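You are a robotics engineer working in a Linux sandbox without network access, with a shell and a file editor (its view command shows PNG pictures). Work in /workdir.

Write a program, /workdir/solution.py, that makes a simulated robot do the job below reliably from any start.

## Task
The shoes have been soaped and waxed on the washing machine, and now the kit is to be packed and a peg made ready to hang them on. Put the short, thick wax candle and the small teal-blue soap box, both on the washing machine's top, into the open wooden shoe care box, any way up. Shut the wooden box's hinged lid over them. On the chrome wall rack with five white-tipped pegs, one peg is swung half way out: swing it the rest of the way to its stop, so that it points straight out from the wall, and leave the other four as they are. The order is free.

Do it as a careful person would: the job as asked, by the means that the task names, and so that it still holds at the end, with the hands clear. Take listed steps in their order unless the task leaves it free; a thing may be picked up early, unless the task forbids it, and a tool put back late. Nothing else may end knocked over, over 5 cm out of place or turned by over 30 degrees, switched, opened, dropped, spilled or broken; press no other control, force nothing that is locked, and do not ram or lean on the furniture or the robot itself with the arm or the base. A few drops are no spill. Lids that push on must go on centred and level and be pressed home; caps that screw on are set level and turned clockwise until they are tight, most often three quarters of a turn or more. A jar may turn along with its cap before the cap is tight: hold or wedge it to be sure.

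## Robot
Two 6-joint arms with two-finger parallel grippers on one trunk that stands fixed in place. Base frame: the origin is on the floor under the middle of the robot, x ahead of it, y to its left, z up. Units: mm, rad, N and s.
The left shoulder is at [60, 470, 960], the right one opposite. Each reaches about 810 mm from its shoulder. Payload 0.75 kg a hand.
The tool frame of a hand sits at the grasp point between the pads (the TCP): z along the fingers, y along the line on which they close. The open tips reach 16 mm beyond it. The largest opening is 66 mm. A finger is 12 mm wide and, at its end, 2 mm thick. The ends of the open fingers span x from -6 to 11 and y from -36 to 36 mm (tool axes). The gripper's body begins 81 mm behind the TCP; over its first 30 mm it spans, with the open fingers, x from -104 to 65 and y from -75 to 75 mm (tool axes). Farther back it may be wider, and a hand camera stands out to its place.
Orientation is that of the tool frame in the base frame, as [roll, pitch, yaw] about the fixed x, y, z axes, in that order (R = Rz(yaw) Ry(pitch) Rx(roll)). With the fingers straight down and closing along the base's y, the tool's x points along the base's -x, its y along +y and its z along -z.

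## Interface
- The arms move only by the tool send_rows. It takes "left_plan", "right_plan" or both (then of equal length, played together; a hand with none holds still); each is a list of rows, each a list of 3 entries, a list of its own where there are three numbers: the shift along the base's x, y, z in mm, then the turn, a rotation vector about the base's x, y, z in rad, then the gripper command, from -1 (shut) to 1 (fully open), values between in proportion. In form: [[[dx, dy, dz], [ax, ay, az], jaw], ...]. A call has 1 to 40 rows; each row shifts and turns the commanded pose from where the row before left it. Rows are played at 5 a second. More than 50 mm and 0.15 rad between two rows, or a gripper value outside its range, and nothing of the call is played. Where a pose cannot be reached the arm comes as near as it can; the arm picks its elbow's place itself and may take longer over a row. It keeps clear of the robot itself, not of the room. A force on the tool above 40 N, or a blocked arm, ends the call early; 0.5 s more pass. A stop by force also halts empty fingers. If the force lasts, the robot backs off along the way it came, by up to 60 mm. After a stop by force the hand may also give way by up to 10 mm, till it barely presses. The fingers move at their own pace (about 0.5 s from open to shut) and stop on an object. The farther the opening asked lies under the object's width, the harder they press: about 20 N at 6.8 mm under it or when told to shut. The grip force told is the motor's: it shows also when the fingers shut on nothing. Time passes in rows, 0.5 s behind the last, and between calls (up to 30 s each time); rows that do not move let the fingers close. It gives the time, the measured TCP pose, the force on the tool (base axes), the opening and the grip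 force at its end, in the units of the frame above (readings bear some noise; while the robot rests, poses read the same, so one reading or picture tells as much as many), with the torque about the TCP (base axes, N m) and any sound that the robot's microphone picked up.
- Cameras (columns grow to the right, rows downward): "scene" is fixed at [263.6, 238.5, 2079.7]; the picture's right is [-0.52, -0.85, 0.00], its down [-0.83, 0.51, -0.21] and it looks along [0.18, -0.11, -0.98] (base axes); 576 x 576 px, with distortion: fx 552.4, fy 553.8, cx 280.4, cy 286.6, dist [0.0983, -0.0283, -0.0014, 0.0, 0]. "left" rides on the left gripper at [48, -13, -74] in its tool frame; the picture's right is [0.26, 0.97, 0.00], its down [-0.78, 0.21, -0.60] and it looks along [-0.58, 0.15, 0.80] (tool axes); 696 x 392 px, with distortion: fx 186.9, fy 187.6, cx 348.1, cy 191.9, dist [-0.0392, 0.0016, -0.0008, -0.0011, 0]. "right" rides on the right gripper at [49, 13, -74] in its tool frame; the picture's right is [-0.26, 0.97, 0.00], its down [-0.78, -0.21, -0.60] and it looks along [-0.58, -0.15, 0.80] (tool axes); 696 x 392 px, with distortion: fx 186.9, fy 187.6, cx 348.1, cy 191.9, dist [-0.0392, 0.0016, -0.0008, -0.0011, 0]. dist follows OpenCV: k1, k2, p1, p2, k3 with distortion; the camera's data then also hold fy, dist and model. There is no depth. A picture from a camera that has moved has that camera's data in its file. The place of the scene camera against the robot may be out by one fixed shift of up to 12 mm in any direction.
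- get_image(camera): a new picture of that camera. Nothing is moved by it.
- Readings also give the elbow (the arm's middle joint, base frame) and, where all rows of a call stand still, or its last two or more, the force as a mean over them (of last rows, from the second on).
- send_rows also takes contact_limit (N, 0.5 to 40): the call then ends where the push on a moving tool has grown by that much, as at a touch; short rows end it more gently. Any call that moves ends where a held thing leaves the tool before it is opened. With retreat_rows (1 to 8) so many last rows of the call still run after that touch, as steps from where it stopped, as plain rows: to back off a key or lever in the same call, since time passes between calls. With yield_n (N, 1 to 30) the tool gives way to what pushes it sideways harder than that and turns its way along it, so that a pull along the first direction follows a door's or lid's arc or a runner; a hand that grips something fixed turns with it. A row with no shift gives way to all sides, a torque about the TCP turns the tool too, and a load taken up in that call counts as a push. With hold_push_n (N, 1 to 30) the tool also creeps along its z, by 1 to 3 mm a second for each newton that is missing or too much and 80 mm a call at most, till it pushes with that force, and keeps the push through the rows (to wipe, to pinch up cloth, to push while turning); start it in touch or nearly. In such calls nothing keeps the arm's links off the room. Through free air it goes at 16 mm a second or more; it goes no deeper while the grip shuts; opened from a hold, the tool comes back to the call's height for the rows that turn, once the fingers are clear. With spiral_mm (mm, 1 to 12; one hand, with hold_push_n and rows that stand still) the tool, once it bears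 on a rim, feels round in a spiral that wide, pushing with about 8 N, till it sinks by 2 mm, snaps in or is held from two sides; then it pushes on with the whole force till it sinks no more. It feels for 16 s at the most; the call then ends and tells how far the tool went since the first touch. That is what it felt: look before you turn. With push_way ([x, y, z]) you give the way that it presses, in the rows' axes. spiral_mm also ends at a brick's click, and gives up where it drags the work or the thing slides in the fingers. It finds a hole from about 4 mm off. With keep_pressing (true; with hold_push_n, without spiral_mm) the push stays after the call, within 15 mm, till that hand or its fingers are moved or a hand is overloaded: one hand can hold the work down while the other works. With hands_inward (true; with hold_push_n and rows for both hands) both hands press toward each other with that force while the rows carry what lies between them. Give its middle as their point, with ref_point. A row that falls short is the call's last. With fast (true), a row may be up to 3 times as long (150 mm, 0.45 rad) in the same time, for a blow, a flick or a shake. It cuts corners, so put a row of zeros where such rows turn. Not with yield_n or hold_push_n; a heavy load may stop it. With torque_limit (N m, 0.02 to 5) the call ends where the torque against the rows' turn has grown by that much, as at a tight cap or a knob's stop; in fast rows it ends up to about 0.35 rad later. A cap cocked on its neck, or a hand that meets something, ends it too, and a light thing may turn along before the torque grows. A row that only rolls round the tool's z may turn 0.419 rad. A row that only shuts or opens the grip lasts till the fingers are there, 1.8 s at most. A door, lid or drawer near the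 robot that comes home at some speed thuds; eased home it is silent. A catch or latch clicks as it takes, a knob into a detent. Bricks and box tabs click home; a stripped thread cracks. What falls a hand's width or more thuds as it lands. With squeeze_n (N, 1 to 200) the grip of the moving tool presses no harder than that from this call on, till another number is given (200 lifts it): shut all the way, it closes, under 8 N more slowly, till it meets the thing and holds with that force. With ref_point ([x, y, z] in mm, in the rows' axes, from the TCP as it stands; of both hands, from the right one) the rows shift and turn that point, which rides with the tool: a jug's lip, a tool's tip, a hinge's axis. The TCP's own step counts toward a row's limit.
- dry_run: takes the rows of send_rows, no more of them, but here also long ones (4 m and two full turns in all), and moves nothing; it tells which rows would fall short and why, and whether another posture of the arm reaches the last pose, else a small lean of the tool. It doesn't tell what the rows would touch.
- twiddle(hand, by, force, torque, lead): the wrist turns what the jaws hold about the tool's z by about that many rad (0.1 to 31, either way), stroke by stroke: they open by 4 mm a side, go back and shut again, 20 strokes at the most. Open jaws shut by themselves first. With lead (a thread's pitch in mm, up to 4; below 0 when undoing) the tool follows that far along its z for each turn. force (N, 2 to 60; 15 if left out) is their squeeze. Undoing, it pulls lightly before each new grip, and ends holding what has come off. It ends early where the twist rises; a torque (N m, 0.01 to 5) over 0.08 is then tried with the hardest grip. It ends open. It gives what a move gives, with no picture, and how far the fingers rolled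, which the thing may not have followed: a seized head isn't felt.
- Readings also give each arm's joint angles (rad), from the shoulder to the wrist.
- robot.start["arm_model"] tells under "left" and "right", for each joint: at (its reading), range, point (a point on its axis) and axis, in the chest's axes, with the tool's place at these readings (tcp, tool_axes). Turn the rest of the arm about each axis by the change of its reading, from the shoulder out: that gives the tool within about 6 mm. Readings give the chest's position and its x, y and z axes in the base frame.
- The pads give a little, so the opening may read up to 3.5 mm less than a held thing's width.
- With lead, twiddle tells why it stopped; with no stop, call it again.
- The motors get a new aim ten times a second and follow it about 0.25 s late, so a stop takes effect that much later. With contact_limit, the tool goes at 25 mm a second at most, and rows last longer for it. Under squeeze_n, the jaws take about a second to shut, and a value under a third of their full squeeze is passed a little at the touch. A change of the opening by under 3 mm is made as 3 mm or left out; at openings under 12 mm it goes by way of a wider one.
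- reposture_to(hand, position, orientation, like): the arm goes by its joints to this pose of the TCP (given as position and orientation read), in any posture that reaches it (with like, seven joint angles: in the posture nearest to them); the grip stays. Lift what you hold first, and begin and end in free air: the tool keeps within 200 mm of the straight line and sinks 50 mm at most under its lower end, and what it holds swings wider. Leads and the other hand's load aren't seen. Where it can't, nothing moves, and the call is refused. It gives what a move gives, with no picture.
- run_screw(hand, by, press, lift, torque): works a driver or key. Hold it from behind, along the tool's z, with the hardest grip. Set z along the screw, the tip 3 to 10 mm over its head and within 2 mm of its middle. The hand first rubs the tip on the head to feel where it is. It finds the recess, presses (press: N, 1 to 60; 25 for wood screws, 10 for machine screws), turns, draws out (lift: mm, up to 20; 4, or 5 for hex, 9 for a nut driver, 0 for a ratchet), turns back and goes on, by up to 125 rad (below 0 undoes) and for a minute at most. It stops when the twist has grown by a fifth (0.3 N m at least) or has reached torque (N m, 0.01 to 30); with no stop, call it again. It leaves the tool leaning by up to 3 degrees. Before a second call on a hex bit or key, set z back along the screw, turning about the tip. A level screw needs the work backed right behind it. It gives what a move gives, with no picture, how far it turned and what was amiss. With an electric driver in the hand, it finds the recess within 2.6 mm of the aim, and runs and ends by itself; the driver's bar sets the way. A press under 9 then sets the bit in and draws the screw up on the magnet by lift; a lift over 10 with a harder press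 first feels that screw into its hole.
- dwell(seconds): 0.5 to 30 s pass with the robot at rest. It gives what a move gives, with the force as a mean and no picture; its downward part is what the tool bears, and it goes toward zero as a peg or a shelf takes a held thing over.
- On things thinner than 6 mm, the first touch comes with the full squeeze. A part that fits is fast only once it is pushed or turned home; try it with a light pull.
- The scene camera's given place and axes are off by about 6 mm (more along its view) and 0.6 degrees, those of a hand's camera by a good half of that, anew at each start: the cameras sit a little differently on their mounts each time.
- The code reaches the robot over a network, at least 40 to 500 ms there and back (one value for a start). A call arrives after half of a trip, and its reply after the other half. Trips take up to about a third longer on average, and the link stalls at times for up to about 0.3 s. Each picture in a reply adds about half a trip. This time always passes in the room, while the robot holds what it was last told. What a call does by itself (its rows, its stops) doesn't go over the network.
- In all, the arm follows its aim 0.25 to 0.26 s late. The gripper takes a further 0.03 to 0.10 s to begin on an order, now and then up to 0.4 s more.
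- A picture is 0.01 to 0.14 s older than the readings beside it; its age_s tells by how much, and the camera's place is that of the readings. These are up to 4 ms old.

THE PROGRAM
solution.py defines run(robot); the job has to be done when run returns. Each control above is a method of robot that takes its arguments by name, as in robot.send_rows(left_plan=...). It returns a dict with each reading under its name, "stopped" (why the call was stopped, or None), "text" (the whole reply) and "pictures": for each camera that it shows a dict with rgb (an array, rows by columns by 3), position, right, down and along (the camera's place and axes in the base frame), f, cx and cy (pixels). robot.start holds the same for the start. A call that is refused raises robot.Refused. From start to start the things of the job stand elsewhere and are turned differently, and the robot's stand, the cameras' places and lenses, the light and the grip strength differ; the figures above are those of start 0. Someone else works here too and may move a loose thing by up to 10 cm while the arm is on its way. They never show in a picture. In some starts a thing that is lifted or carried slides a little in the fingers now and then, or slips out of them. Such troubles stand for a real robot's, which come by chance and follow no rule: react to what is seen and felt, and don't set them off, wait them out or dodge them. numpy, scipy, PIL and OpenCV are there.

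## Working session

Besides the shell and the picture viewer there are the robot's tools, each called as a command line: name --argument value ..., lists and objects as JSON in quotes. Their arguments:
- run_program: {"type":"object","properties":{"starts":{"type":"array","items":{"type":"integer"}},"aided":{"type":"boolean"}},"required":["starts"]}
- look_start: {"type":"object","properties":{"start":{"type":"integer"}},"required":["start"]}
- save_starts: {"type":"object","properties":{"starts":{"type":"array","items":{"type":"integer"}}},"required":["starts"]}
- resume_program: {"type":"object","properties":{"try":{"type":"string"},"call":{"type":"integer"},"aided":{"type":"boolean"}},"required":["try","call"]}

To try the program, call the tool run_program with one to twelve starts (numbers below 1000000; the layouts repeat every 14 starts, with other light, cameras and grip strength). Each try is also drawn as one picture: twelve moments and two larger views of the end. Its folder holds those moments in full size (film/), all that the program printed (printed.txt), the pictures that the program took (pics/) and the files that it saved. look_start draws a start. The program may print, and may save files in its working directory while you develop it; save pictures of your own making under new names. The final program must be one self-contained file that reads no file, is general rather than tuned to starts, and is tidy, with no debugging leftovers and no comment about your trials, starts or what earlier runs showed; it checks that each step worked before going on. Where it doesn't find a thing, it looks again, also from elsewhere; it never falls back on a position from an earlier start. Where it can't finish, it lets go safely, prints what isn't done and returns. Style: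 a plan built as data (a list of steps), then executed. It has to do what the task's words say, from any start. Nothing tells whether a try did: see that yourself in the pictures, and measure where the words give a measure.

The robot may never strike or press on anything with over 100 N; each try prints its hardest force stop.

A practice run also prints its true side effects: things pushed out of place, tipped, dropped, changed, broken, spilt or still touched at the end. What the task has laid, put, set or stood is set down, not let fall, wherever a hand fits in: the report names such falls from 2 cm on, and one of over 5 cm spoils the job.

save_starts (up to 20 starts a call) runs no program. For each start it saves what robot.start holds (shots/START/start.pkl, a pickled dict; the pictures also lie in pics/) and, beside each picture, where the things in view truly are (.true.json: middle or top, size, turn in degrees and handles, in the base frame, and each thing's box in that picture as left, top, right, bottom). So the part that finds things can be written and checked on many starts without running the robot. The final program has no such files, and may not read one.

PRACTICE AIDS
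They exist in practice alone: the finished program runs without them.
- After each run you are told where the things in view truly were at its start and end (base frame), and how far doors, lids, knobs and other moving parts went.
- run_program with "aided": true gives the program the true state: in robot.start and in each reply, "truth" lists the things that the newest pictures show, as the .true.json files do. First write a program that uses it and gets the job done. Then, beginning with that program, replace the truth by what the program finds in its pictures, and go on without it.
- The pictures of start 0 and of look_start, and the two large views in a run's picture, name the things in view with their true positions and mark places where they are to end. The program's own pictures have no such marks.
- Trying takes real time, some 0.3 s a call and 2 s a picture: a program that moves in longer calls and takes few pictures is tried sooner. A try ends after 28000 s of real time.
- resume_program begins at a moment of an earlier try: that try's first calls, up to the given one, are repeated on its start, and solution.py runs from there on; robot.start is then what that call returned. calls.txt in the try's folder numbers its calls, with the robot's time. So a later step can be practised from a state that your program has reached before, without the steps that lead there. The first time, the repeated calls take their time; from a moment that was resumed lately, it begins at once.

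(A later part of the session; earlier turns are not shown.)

View /tmp/m0.png

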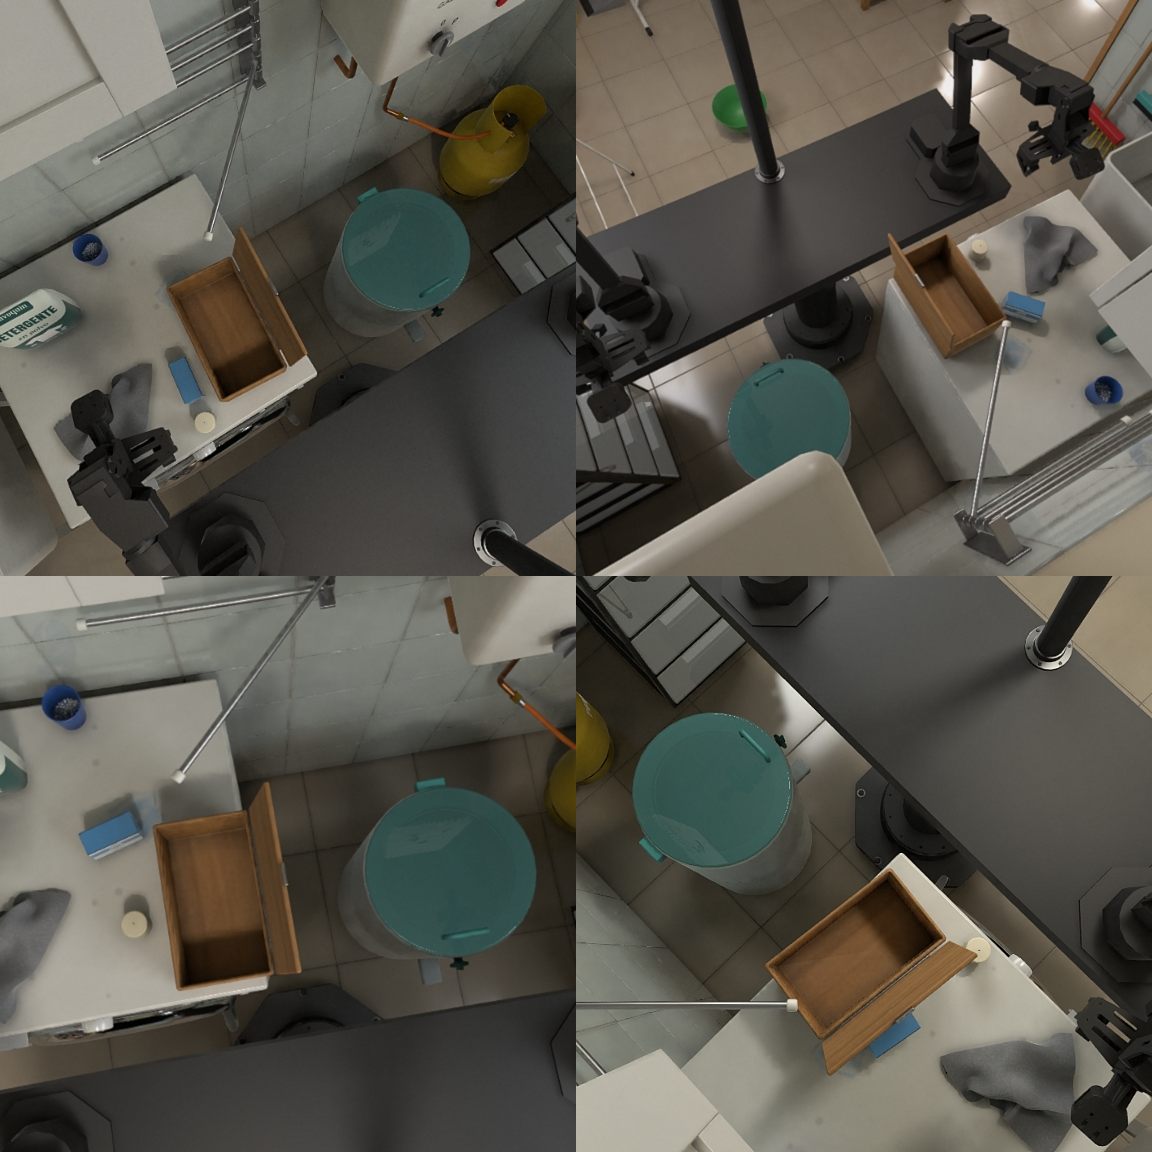

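View /tmp/m4.png

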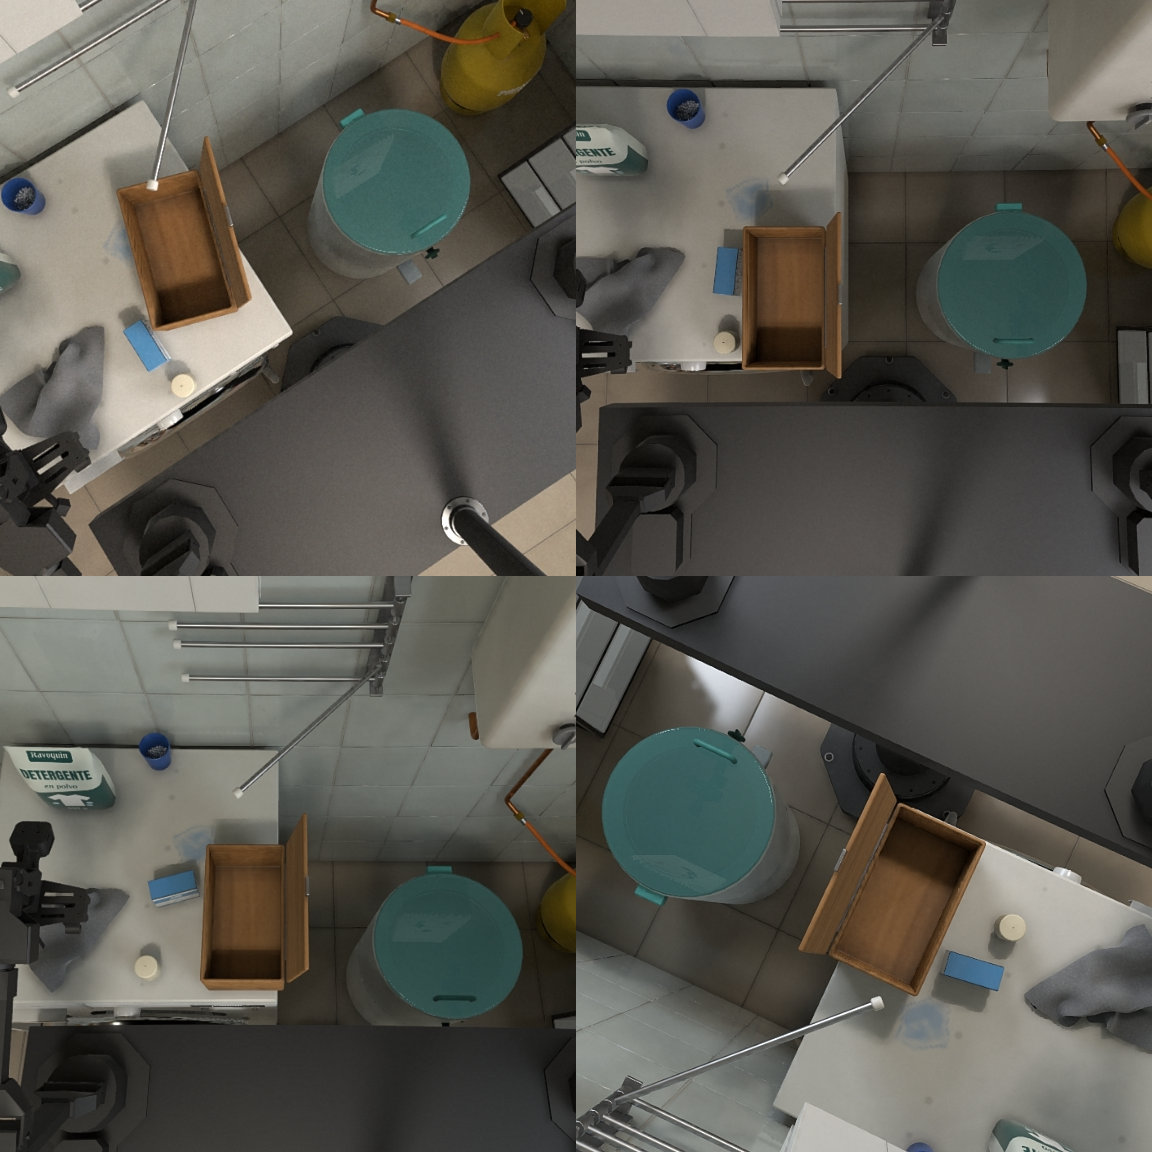

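View /tmp/m8.png

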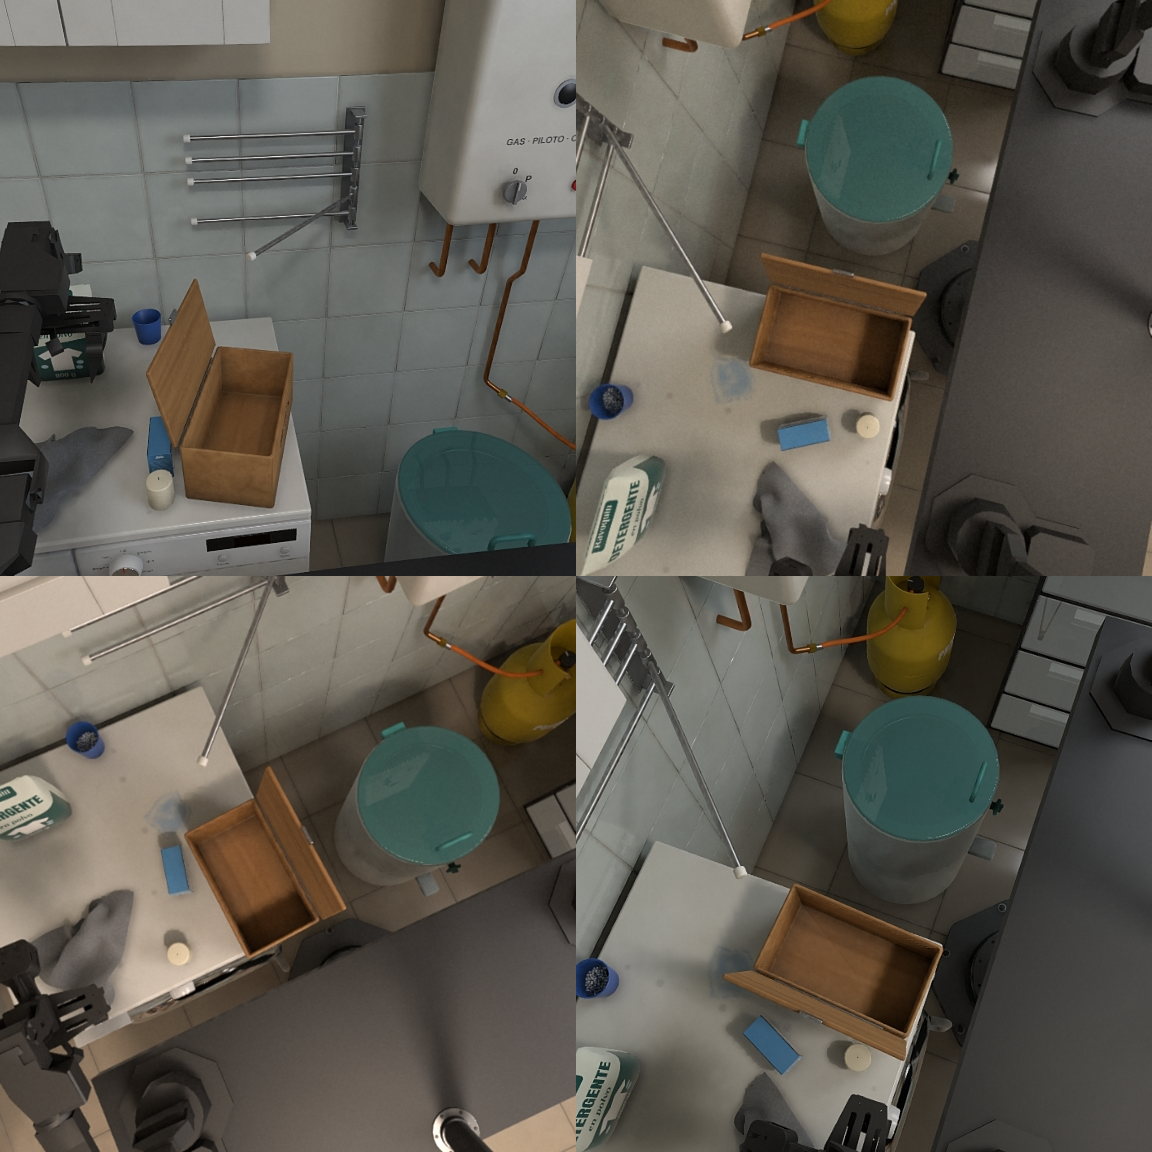

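View /tmp/m16.png

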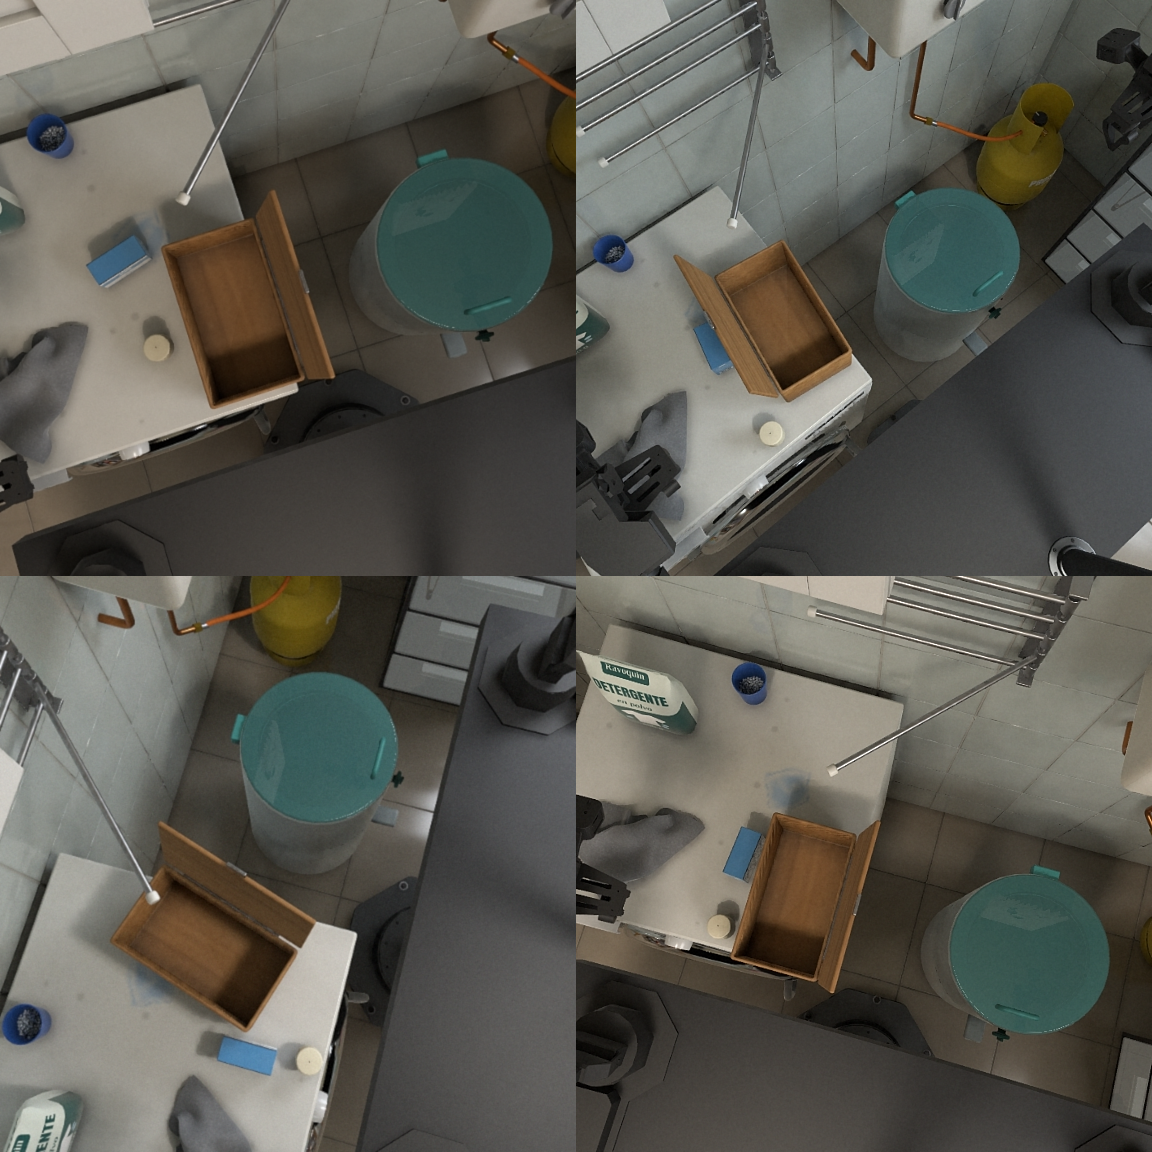

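View /tmp/l.png

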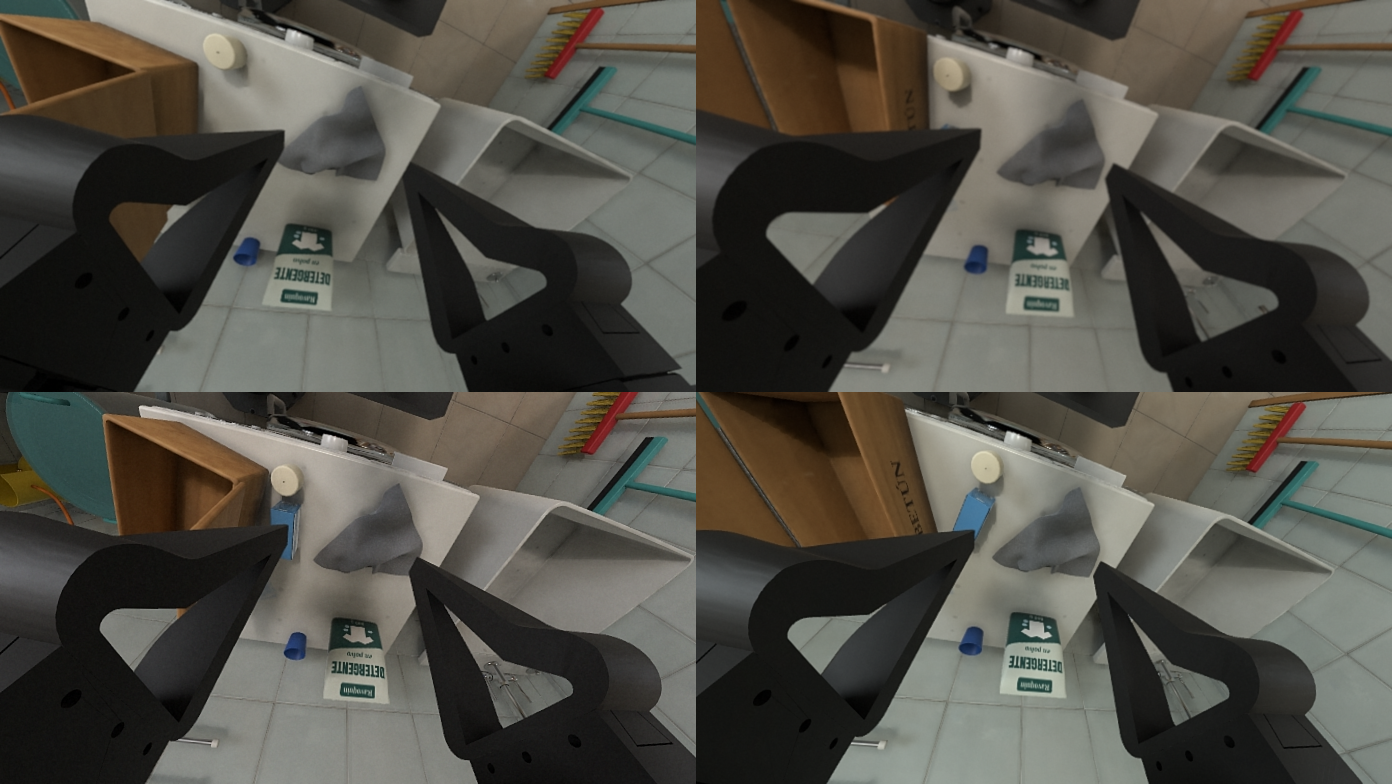

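```bash
mkdir -p /workdir/dev; cd /workdir/dev; cat > lib.py <<'EOF'
import numpy as np, cv2, pickle, json, glob
from scipy.spatial.transform import Rotation as Rot
def load(i): return pickle.load(open(f'/workdir/shots/{i}/start.pkl','rb'))
def truth(i):
    th={}
    for c in ['scene','left','right']:
        for t in json.load(open(f'/workdir/shots/{i}/pics/000_{c}.true.json'))['things']: th[t['name']]=t
    return th
def camR(p): return np.array([p['right'],p['down'],p['along']],float).T
def K(p): return np.array([[p['f'],0,p['cx']],[0,p['fy'],p['cy']],[0,0,1.]])
def proj(p,X):
    Xc=(np.atleast_2d(X)-np.array(p['position']))@camR(p)
    return cv2.projectPoints(Xc.astype(float),np.zeros(3),np.zeros(3),K(p),np.array(p['dist'],float))[0][:,0]
def rays(p,uv):
    n=cv2.undistortPointsIter(np.array(uv,float).reshape(-1,1,2),K(p),np.array(p['dist'],float),None,None,(3,50,1e-9))[:,0]
    d=np.c_[n,np.ones(len(n))]@camR(p).T
    return d/np.linalg.norm(d,axis=1)[:,None]
def onz(p,uv,z):
    d=rays(p,uv); o=np.array(p['position']); return o+d*((z-o[2])/d[:,2])[:,None]
def rpy(o): return Rot.from_euler('xyz',o).as_matrix()
EOF
python3 -c "
from lib import *
for i in range(20):
    s=load(i);p=s['pictures']['left']
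    R=rpy(s['left_orientation']);t=np.array(s['left_position'])
    print(i,((p['position']-t)@R).round(1),(p['along']@R).round(3),p['f'],p['cx'],p['cy'],p['dist'])
s=load(12);p=s['pictures']['left']
im=cv2.resize(p['rgb'][:,:,::-1],None,fx=2,fy=2,interpolation=cv2.INTER_CUBIC)
im=(255*(im/255.)**0.55).astype(np.uint8)
for x in range(0,696,50): cv2.line(im,(2*x,0),(2*x,783),(0,255,255),1); cv2.putText(im,str(x),(2*x+2,12),0,0.4,(0,0,255))
for y in range(0,392,50): cv2.line(im,(0,2*y),(1391,2*y),(0,255,255),1); cv2.putText(im,str(y),(2,2*y+12),0,0.4,(0,0,255))
cv2.imwrite('/tmp/a.png',im)
"
```

```text
0 [ 48.9 -14.1 -73.3] [-0.577  0.152  0.802] 186.9 348.1 191.9 [-0.0392  0.0016 -0.0008 -0.0011  0.    ]
1 [ 49.2 -12.2 -73.3] [-0.577  0.154  0.802] 186.9 348.1 191.9 [-0.0392  0.0016 -0.0008 -0.0011  0.    ]
2 [ 48.8 -14.1 -73.3] [-0.577  0.153  0.802] 186.9 348.1 191.9 [-0.0392  0.0016 -0.0008 -0.0011  0.    ]
3 [ 47.5 -13.5 -73.3] [-0.576  0.153  0.803] 186.9 348.1 191.9 [-0.0392  0.0016 -0.0008 -0.0011  0.    ]
4 [ 49.5 -13.4 -73.4] [-0.576  0.153  0.803] 186.9 348.1 191.9 [-0.0392  0.0016 -0.0008 -0.0011  0.    ]
5 [ 48.3 -11.9 -73.3] [-0.577  0.153  0.803] 186.9 348.1 191.9 [-0.0392  0.0016 -0.0008 -0.0011  0.    ]
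6 [ 47.1 -13.1 -73.4] [-0.576  0.152  0.803] 186.9 348.1 191.9 [-0.0392  0.0016 -0.0008 -0.0011  0.    ]
7 [ 48.4 -11.6 -73.2] [-0.576  0.153  0.803] 186.9 348.1 191.9 [-0.0392  0.0016 -0.0008 -0.0011  0.    ]
8 [ 47.8 -12.5 -73.4] [-0.577  0.153  0.802] 186.9 348.1 191.9 [-0.0392  0.0016 -0.0008 -0.0011  0.    ]
9 [ 49.2 -13.8 -73.3] [-0.577  0.152  0.802] 186.9 348.1 191.9 [-0.0392  0.0016 -0.0008 -0.0011  0.    ]
10 [ 48.2 -11.8 -73.5] [-0.577  0.151  0.803] 186.9 348.1 191.9 [-0.0392  0.0016 -0.0008 -0.0011  0.    ]
11 [ 48.5 -11.8 -73.4] [-0.577  0.151  0.802] 186.9 348.1 191.9 [-0.0392  0.0016 -0.0008 -0.0011  0.    ]
12 [ 49.3 -12.  -73.2] [-0.578  0.152  0.802] 186.9 348.1 191.9 [-0.0392  0.0016 -0.0008 -0.0011  0.    ]
13 [ 47.5 -13.3 -73.3] [-0.576  0.152  0.803] 186.9 348.1 191.9 [-0.0392  0.0016 -0.0008 -0.0011  0.    ]
14 [ 47.6 -13.5 -73.4] [-0.578  0.152  0.802] 186.9 348.1 191.9 [-0.0392  0.0016 -0.0008 -0.0011  0.    ]
15 [ 49.2 -13.8 -73.5] [-0.576  0.153  0.803] 186.9 348.1 191.9 [-0.0392  0.0016 -0.0008 -0.0011  0.    ]
16 [ 47.9 -12.2 -73.2] [-0.577  0.154  0.802] 186.9 348.1 191.9 [-0.0392  0.0016 -0.0008 -0.0011  0.    ]
17 [ 48.8 -13.7 -73.4] [-0.577  0.151  0.803] 186.9 348.1 191.9 [-0.0392  0.0016 -0.0008 -0.0011  0.    ]
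18 [ 48.1 -13.8 -73.4] [-0.577  0.152  0.803] 186.9 348.1 191.9 [-0.0392  0.0016 -0.0008 -0.0011  0.    ]
19 [ 47.4 -12.9 -73.2] [-0.578  0.154  0.802] 186.9 348.1 191.9 [-0.0392  0.0016 -0.0008 -0.0011  0.    ]
```

View /tmp/a.png

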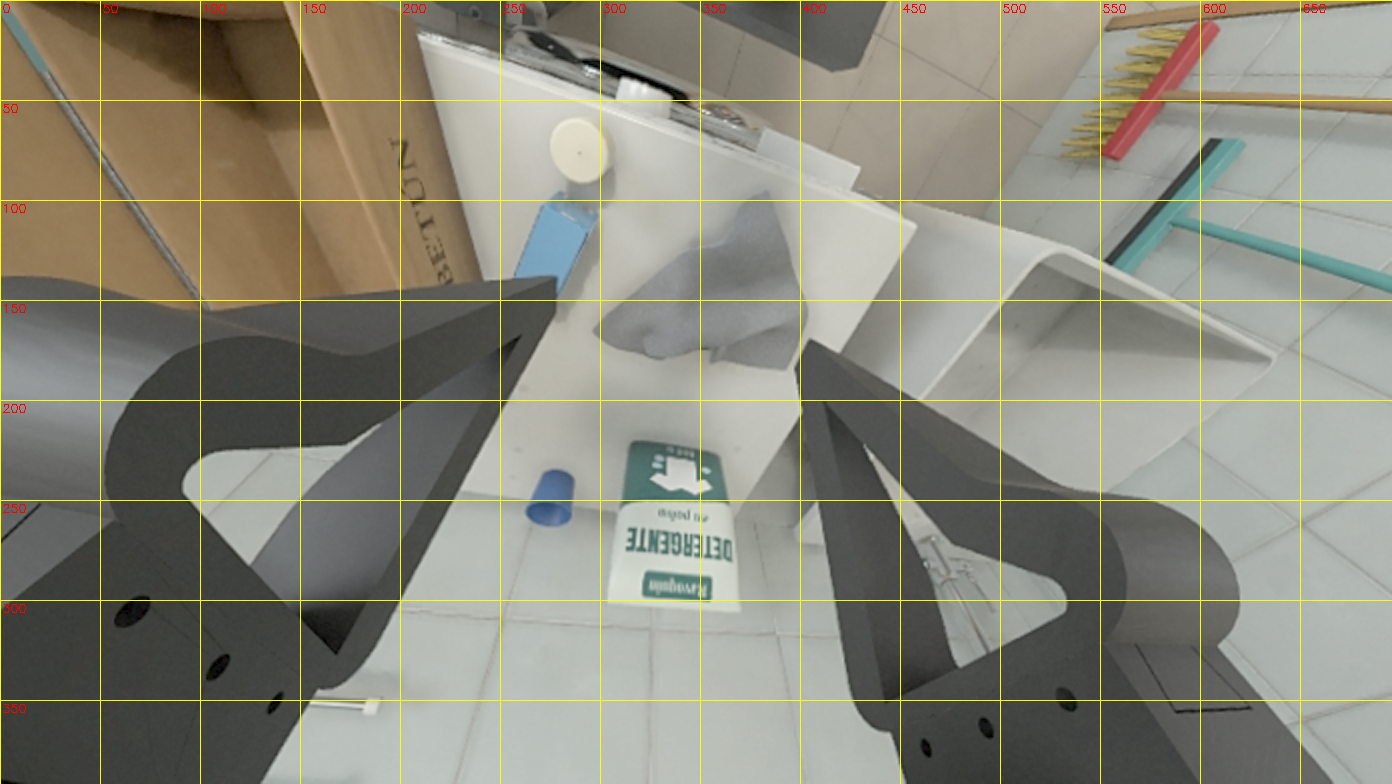

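```bash
cd /workdir/dev; python3 -c "
from lib import *
s=load(12);p=dict(s['pictures']['left'])
R=rpy(s['left_orientation']);t=np.array(s['left_position'])
p['position']=(p['position']-t)@R
for k in ['right','down','along']: p[k]=p[k]@R
pairs={'tipfar':((277,138),(405,170)),'tipnear':((277,155),(398,184)),'apex':((260,168),(412,200)),'holelow':((168,327),(443,351)),'h1':((66,306),(533,350)),'h2':((109,333),(493,364)),'h3':((137,351),(463,373)),'holeend':((91,243),(533,302)),'bulge':((52,235),(563,297)),'notch':((60,261),(553,322)),'concave':((175,177),(475,243)),'base':((160,344),(443,365)),'bulgetop':((115,168),(530,260))}
M=np.diag([1,-1,1.])
for n,(a,b) in pairs.items():
    o=p['position'];d1=rays(p,[a])[0];d2=rays(p,[b])[0]
    o1,d1=M@o,M@d1
    A=np.array([d1,-d2]).T; tt=np.linalg.lstsq(A,o-o1,rcond=None)[0]
    P1=o1+tt[0]*d1;P2=o+tt[1]*d2
    print(n,((P1+P2)/2).round(1),np.linalg.norm(P1-P2).round(1))
"
```

```text
tipfar [-6.6 46.3 47. ] 0.7
tipnear [-18.   45.2  44.6] 0.9
apex [-14.   47.4  20.1] 0.6
holelow [-37.8  53.3 -52.2] 0.1
h1 [ -0.   55.  -60.6] 0.0
h2 [-15.7  54.7 -60.6] 0.1
h3 [-31.2  54.4 -60.6] 0.3
holeend [  8.8  54.1 -51.5] 0.6
bulge [ 17.8  50.9 -55.4] 2.2
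notch [ 11.3  52.5 -57.4] 0.1
concave [ -3.   64.9 -17. ] 3.3
base [-42.8  54.9 -56.1] 0.3
bulgetop [ 16.3  56.8 -39.9] 3.6
```

```bash
cd /workdir/dev; python3 -c "
from lib import *
s=load(12);p=dict(s['pictures']['left'])
R=rpy(s['left_orientation']);t=np.array(s['left_position'])
p['position']=(p['position']-t)@R
p['position'][1]*=0.745
for k in ['right','down','along']: p[k]=p[k]@R
o=p['position']
# outer silhouette rays: print (y,z) where they cross several x
for uv in [(405,170),(440,190),(480,218),(520,240),(570,248),(600,262),(620,298),(610,322),(660,385),(250,140),(200,145),(150,150),(100,154),(50,143),(10,138)]:
    d=rays(p,[uv])[0]
    print(uv,[tuple((o+d*(x-o[0])/d[0]).round(0)) for x in (8,11,14,18,22,26)])
" | sed 's/np.float64//g; s/(\([-0-9.]*\))/\1/g'; python3 -c "
from PIL import Image
im=Image.new('RGB',(1400,700))
im.paste(Image.open('/workdir/shots/1/pics/000_scene.png').crop((350,0,576,226)).resize((700,700),Image.BICUBIC).point(lambda v:int(255*(v/255)**0.5)),(0,0))
im.paste(Image.open('/workdir/shots/8/pics/000_scene.png').crop((0,200,226,426)).resize((700,700),Image.BICUBIC).point(lambda v:int(255*(v/255)**0.5)),(700,0))
im.save('/tmp/a.png')"
```

```text
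(405, 170) [(8.0, 34.0, 15.0), (11.0, 31.0, 9.0), (14.0, 28.0, 2.0), (18.0, 24.0, -6.0), (22.0, 19.0, -15.0), (26.0, 15.0, -23.0)]
(440, 190) [(8.0, 50.0, 2.0), (11.0, 46.0, -3.0), (14.0, 41.0, -9.0), (18.0, 36.0, -16.0), (22.0, 30.0, -23.0), (26.0, 24.0, -31.0)]
(480, 218) [(8.0, 63.0, -14.0), (11.0, 58.0, -19.0), (14.0, 53.0, -23.0), (18.0, 46.0, -29.0), (22.0, 39.0, -34.0), (26.0, 32.0, -40.0)]
(520, 240) [(8.0, 78.0, -24.0), (11.0, 71.0, -28.0), (14.0, 65.0, -31.0), (18.0, 57.0, -36.0), (22.0, 48.0, -41.0), (26.0, 40.0, -45.0)]
(570, 248) [(8.0, 110.0, -23.0), (11.0, 102.0, -27.0), (14.0, 93.0, -30.0), (18.0, 81.0, -35.0), (22.0, 70.0, -40.0), (26.0, 58.0, -45.0)]
(600, 262) [(8.0, 124.0, -29.0), (11.0, 114.0, -32.0), (14.0, 104.0, -35.0), (18.0, 92.0, -40.0), (22.0, 79.0, -44.0), (26.0, 66.0, -48.0)]
(620, 298) [(8.0, 109.0, -47.0), (11.0, 100.0, -49.0), (14.0, 92.0, -50.0), (18.0, 80.0, -53.0), (22.0, 69.0, -56.0), (26.0, 58.0, -58.0)]
(610, 322) [(8.0, 88.0, -55.0), (11.0, 81.0, -57.0), (14.0, 74.0, -58.0), (18.0, 65.0, -60.0), (22.0, 55.0, -61.0), (26.0, 46.0, -63.0)]
(660, 385) [(8.0, 86.0, -71.0), (11.0, 79.0, -71.0), (14.0, 72.0, -71.0), (18.0, 63.0, -72.0), (22.0, 54.0, -72.0), (26.0, 45.0, -72.0)]
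(250, 140) [(8.0, -44.0, 8.0), (11.0, -41.0, 2.0), (14.0, -39.0, -4.0), (18.0, -35.0, -12.0), (22.0, -32.0, -20.0), (26.0, -29.0, -28.0)]
(200, 145) [(8.0, -57.0, -6.0), (11.0, -54.0, -11.0), (14.0, -50.0, -16.0), (18.0, -46.0, -22.0), (22.0, -41.0, -29.0), (26.0, -36.0, -35.0)]
(150, 150) [(8.0, -68.0, -16.0), (11.0, -64.0, -20.0), (14.0, -59.0, -24.0), (18.0, -54.0, -30.0), (22.0, -48.0, -35.0), (26.0, -42.0, -41.0)]
(100, 154) [(8.0, -77.0, -23.0), (11.0, -72.0, -27.0), (14.0, -67.0, -31.0), (18.0, -60.0, -36.0), (22.0, -54.0, -40.0), (26.0, -47.0, -45.0)]
(50, 143) [(8.0, -92.0, -23.0), (11.0, -86.0, -27.0), (14.0, -80.0, -31.0), (18.0, -72.0, -35.0), (22.0, -64.0, -40.0), (26.0, -56.0, -45.0)]
(10, 138) [(8.0, -103.0, -25.0), (11.0, -96.0, -28.0), (14.0, -89.0, -32.0), (18.0, -80.0, -37.0), (22.0, -71.0, -41.0), (26.0, -62.0, -46.0)]
```

View /tmp/a.png

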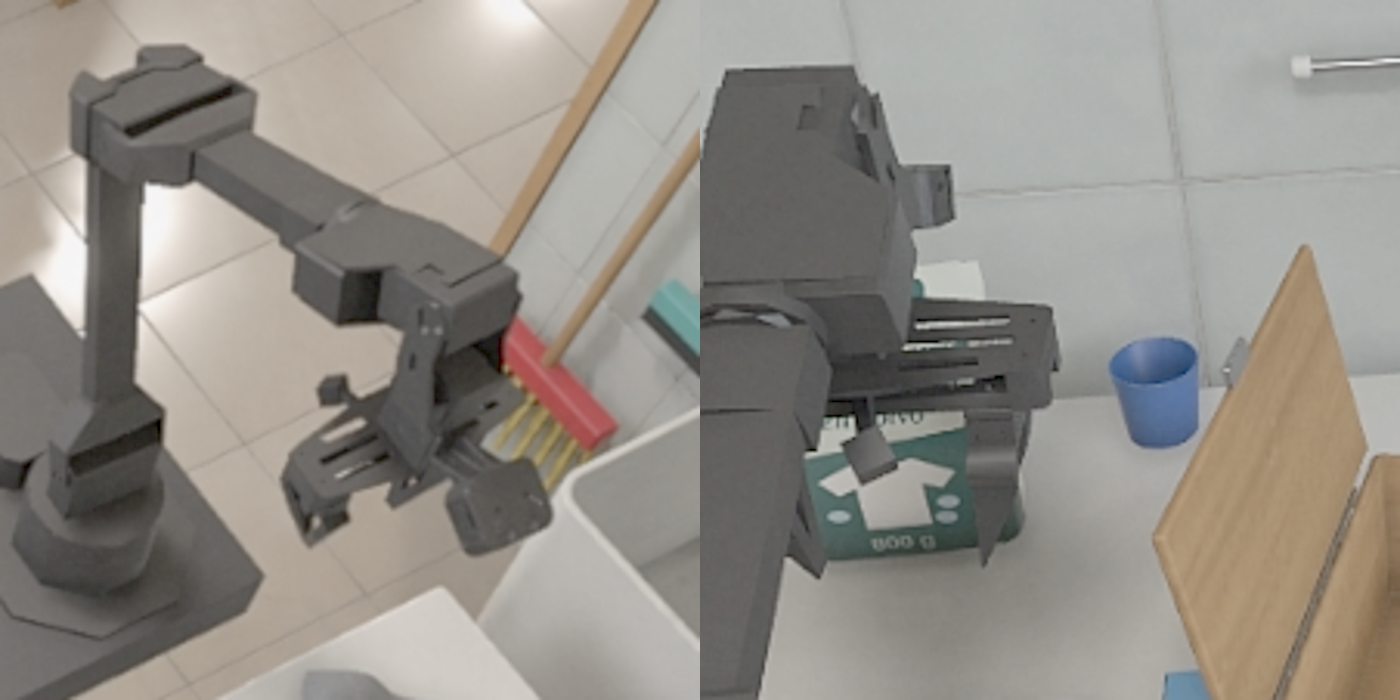

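```bash
cd /workdir; cat > solution.py <<'EOF'
import numpy as np, pickle
from scipy.spatial.transform import Rotation as Rot
DOWN=np.diag([-1.,1,-1])
def Rz(a): return Rot.from_euler('z',a,degrees=True).as_matrix()
def Ry(a): return Rot.from_euler('y',a,degrees=True).as_matrix()
def Rx(a): return Rot.from_euler('x',a,degrees=True).as_matrix()
def run(robot):
    st={'r':robot.start}
    log=[]
    def pose(h): 
        r=st['r']; return np.array(r[h+'_position']),Rot.from_euler('xyz',r[h+'_orientation']).as_matrix()
    def go(h,p,R,jaw=1,step=30,**kw):
        p0,R0=pose(h); d=np.array(p)-p0; w=Rot.from_matrix(R@R0.T).as_rotvec()
        n=int(max(1,np.ceil(np.linalg.norm(d)/step),np.ceil(np.linalg.norm(w)/0.12)))
        rows=[[(d/n).tolist(),(w/n).tolist(),jaw]]*n
        r=robot.send_rows(**{h+'_plan':rows},**kw); st['r']=r
        p1,R1=pose(h)
        print(h,'t',r['t'],'n',n,'target',p,'err',(p1-p).round(1),np.degrees(Rot.from_matrix(R1@R.T).as_rotvec()).round(1),'F',r[h+'_force'],'q',r[h+'_joint angles'],r['stopped'],list(r['pictures']))
        return r
    def look(c):
        r=robot.get_image(camera=c); log.append((c,r,st['r'])); return r
    r=go('left',[330,400,1200],DOWN)
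    print(r['text']); print({k:v for k,v in r.items() if k not in('text','pictures','truth')})
    r=look('left'); print(r['text'], r.keys())
    for i in range(2):
        go('left',pose('left')[0].tolist(),pose('left')[1])
    go('left',[330,400,1200],DOWN)
    r=robot.dwell(seconds=1); print(r['text']); st['r']=r
    go('left',[400,380,1150],Ry(20)@DOWN); look('left')
    go('left',[380,380,1020],DOWN); look('left')
    go('left',[400,380,1120],Rz(-90)@DOWN); look('left')
    go('left',[400,330,1100],Rz(-90)@Ry(15)@DOWN); look('left')
    go('left',[400,260,1120],Rz(90)@DOWN); look('left')
    go('left',[400,230,1050],Rz(90)@DOWN); look('left'); look('scene')
    go('left',[400,300,1220],DOWN); look('left')
    go('left',[440,260,1220],Rz(-30)@Ry(-45)@DOWN); look('left')
    go('left',[480,240,1220],Rz(-30)@Ry(-70)@DOWN); look('left')
    go('left',[350,200,1300],Rz(-30)@Ry(-70)@DOWN); look('left')
    go('left',[330,120,1220],DOWN)
    go('right',[330,-100,1250],Rz(90)@Ry(-50)@DOWN); look('right')
    go('left',[330,120,1220],Rz(90)@DOWN); look('right'); look('scene')
    go('left',[330,120,1220],Rz(90)@DOWN,jaw=-1); look('right'); look('left')
    pickle.dump(log,open('log.pkl','wb'))
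EOF
```

```text
(no output)
```

run_program --starts '[5]' --aided true

```text
start 5: the program ran to its end; ended at 50 s after 36 calls; force stops 0; side effects: none; picture: runs/002_start5/film.png
truly, at the start (base frame, mm): pillar candle middle [307.0, 343.0, 875.0], turned 40.0 degrees; shoe care box middle [391.0, 220.0, 910.0], turned 180.0 degrees; laundry soap box middle [444.0, 339.0, 880.0], turned 174.0 degrees; shoe care box lid middle [391.0, 125.0, 1046.0], turned to 100.0 degrees (shut 0.0, open 100.0); second towel arm middle [704.0, 56.0, 1165.0], turned to 45.0 degrees (shut 0.0, open 95.0); floor rag middle [420.0, 549.0, 862.0], its own corners [[423.0, 576.0, 853.0], [490.0, 458.0, 853.0], [287.0, 563.0, 855.0], [466.0, 669.0, 856.0]], 55% lying open; water heater knob middle [630.0, -310.0, 1230.0], turned to 0.0 degrees (shut 0.0, open 130.0); washing machine program dial middle [256.0, 435.0, 776.0], turned to 0.0 degrees (shut 0.0, open 315.0); washing machine soap drawer middle [347.0, 616.0, 770.0], slid to 0.0 (shut 0.0, open 200.0); washing powder bag middle [671.0, 580.0, 955.0], turned -90.0 degrees
truly, at the end (base frame, mm): pillar candle middle [307.0, 343.0, 875.0], turned 40.0 degrees; shoe care box middle [391.0, 220.0, 910.0], turned 180.0 degrees; laundry soap box middle [444.0, 339.0, 880.0], turned 174.0 degrees; shoe care box lid middle [391.0, 125.0, 1046.0], turned to 100.0 degrees (shut 0.0, open 100.0); second towel arm middle [704.0, 56.0, 1165.0], turned to 45.0 degrees (shut 0.0, open 95.0); water heater knob middle [630.0, -310.0, 1230.0], turned to 0.0 degrees (shut 0.0, open 130.0)
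truly, parts that move: shoe care box lid turns from 0 (shut) to 100 (open) degrees: 100 at the start, 100 to 100 on the way, 100 at the end; second towel arm turns from 0 (shut) to 95 (open) degrees: 45 at the start, 45 to 45 on the way, 45 at the end; water heater knob turns from 0 (shut) to 130 (open) degrees: 0 at the start, 0 to 0 on the way, 0 at the end; washing machine program dial turns from 0 (shut) to 315 (open) degrees: 0 at the start, 0 to 0 on the way, 0 at the end; washing machine soap drawer slides from 0 (shut) to 200 (open) mm: 0 at the start, 0 to 0 on the way, 0 at the end; washing machine start button slides from 0 (shut) to 2 (open) mm: -0 at the start, -0 to -0 on the way, -0 at the end; lowest towel arm turns from 0 (shut) to 95 (open) degrees: 0 at the start, 0 to 0 on the way, 0 at the end; middle towel arm turns from 0 (shut) to 95 (open) degrees: 0 at the start, 0 to 0 on the way, 0 at the end
: [-0.03, -0.23, 0.03]
right_width: 65.9
right_finger_force: 0.1
right_joint angles: [-0.002, -0.335, 0.0, 1.583, 0.0, 1.902, -0.002]
right_elbow: [18.0, -470.0, 1262.8]
chest position: [0.0, -0.1, 960.2]
chest axes: [[1.0, 0.0, 0.0], [0.0, 1.0, 0.0], [0.0, 0.0, 1.0]]
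left t 8.3 n 3 target [400, 380, 1150] err [-10.9   5.2   6.3] [ 0.1 -5.2 -0.1] F [-19.3, 4.6, -18.5] q [0.22, 0.166, 0.0, 1.054, 0.066, 2.175, 0.25] None []
left t 10.6 n 5 target [380, 380, 1020] err [-0.2  0.9 -4.2] [0.1 2.4 0.2] F [17.1, -3.0, 3.3] q [0.265, -0.052, 0.0, 1.782, 0.01, 1.454, 0.267] None []
left t 14.8 n 14 target [400, 380, 1120] err [-5.  -4.6  1. ] [-1.6  1.   0.3] F [-15.2, 3.7, -11.9] q [0.258, -0.012, 0.0, 1.381, 0.031, 1.782, -1.302] None []
left t 16.7 n 3 target [400, 330, 1100] err [0.7 0.7 1.9] [-0.5  0.3 -0.4] F [-15.0, 8.8, -11.8] q [0.506, 0.115, 0.0, 1.309, -0.227, 1.84, -1.121] None []
left t 21.7 n 27 target [400, 260, 1120] err [  3.   25.4 -16.9] [ 1.6 -6.8 64.4] F [-4.8, 2.4, -10.7] q [0.552, 0.096, 0.0, 1.311, -0.113, 1.707, -3.053] None []
left t 23.2 n 10 target [400, 230, 1050] err [ 2.7 54.9 54.3] [ 1.6 -6.7 64.1] F [-4.2, 3.2, -8.6] q [0.553, 0.096, 0.0, 1.307, -0.113, 1.71, -3.058] None []
left t 25.3 n 23 target [400, 300, 1220] err [   2.2  -16.4 -115. ] [ -4.8  -7.5 153.8] F [-3.4, 3.0, -6.8] q [0.555, 0.096, 0.0, 1.306, -0.112, 1.71, -3.06] None []
left t 31.9 n 26 target [440, 260, 1220] err [  3.   -2.4 -10.1] [ 2.5  4.2 -0.5] F [0.4, 0.8, -7.4] q [0.496, -0.112, 0.0, 1.349, 0.024, 1.204, -0.038] None []
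left t 34.2 n 5 target [480, 240, 1220] err [2.2 1.1 4.3] [-0.3 -0.1  0.3] F [15.7, -7.4, 9.6] q [0.483, -0.216, 0.0, 1.7, 0.077, 0.435, -0.079] None []
left t 37.0 n 6 target [350, 200, 1300] err [-1.6 -7.5  1. ] [ 0.3 -0.9  0.2] F [3.1, -0.6, -9.9] q [0.977, -0.386, 0.0, 1.59, -0.602, 0.838, 0.581] None []
left t 40.5 n 12 target [330, 120, 1220] err [ 4.5 20.  30.4] [ -5.2 -19.7  -6.4] F [0.8, -1.5, -3.5] q [0.976, 0.454, 0.0, 0.22, -0.26, 2.168, 0.682] None []
right t 44.4 n 15 target [330, -100, 1250] err [-1.1 -3.4 -8.6] [-0.5  0.8 -0.7] F [-11.2, -10.7, -12.3] q [0.674, 0.021, 0.0, 1.166, 0.649, 1.372, -0.813] None []
left t 46.1 n 15 target [330, 120, 1220] err [ 6.1 19.3 29.4] [ 10.5 -20.2 -87.9] F [1.0, 3.4, -10.4] q [0.977, 0.452, 0.0, 0.232, -0.269, 2.157, 0.812] None []
left t 48.7 n 14 target [330, 120, 1220] err [ 8.9 15.7 28.8] [  9.7 -21.4 -84.3] F [-0.9, 8.9, -24.2] q [0.979, 0.44, 0.0, 0.265, -0.267, 2.122, 0.883] None []
```

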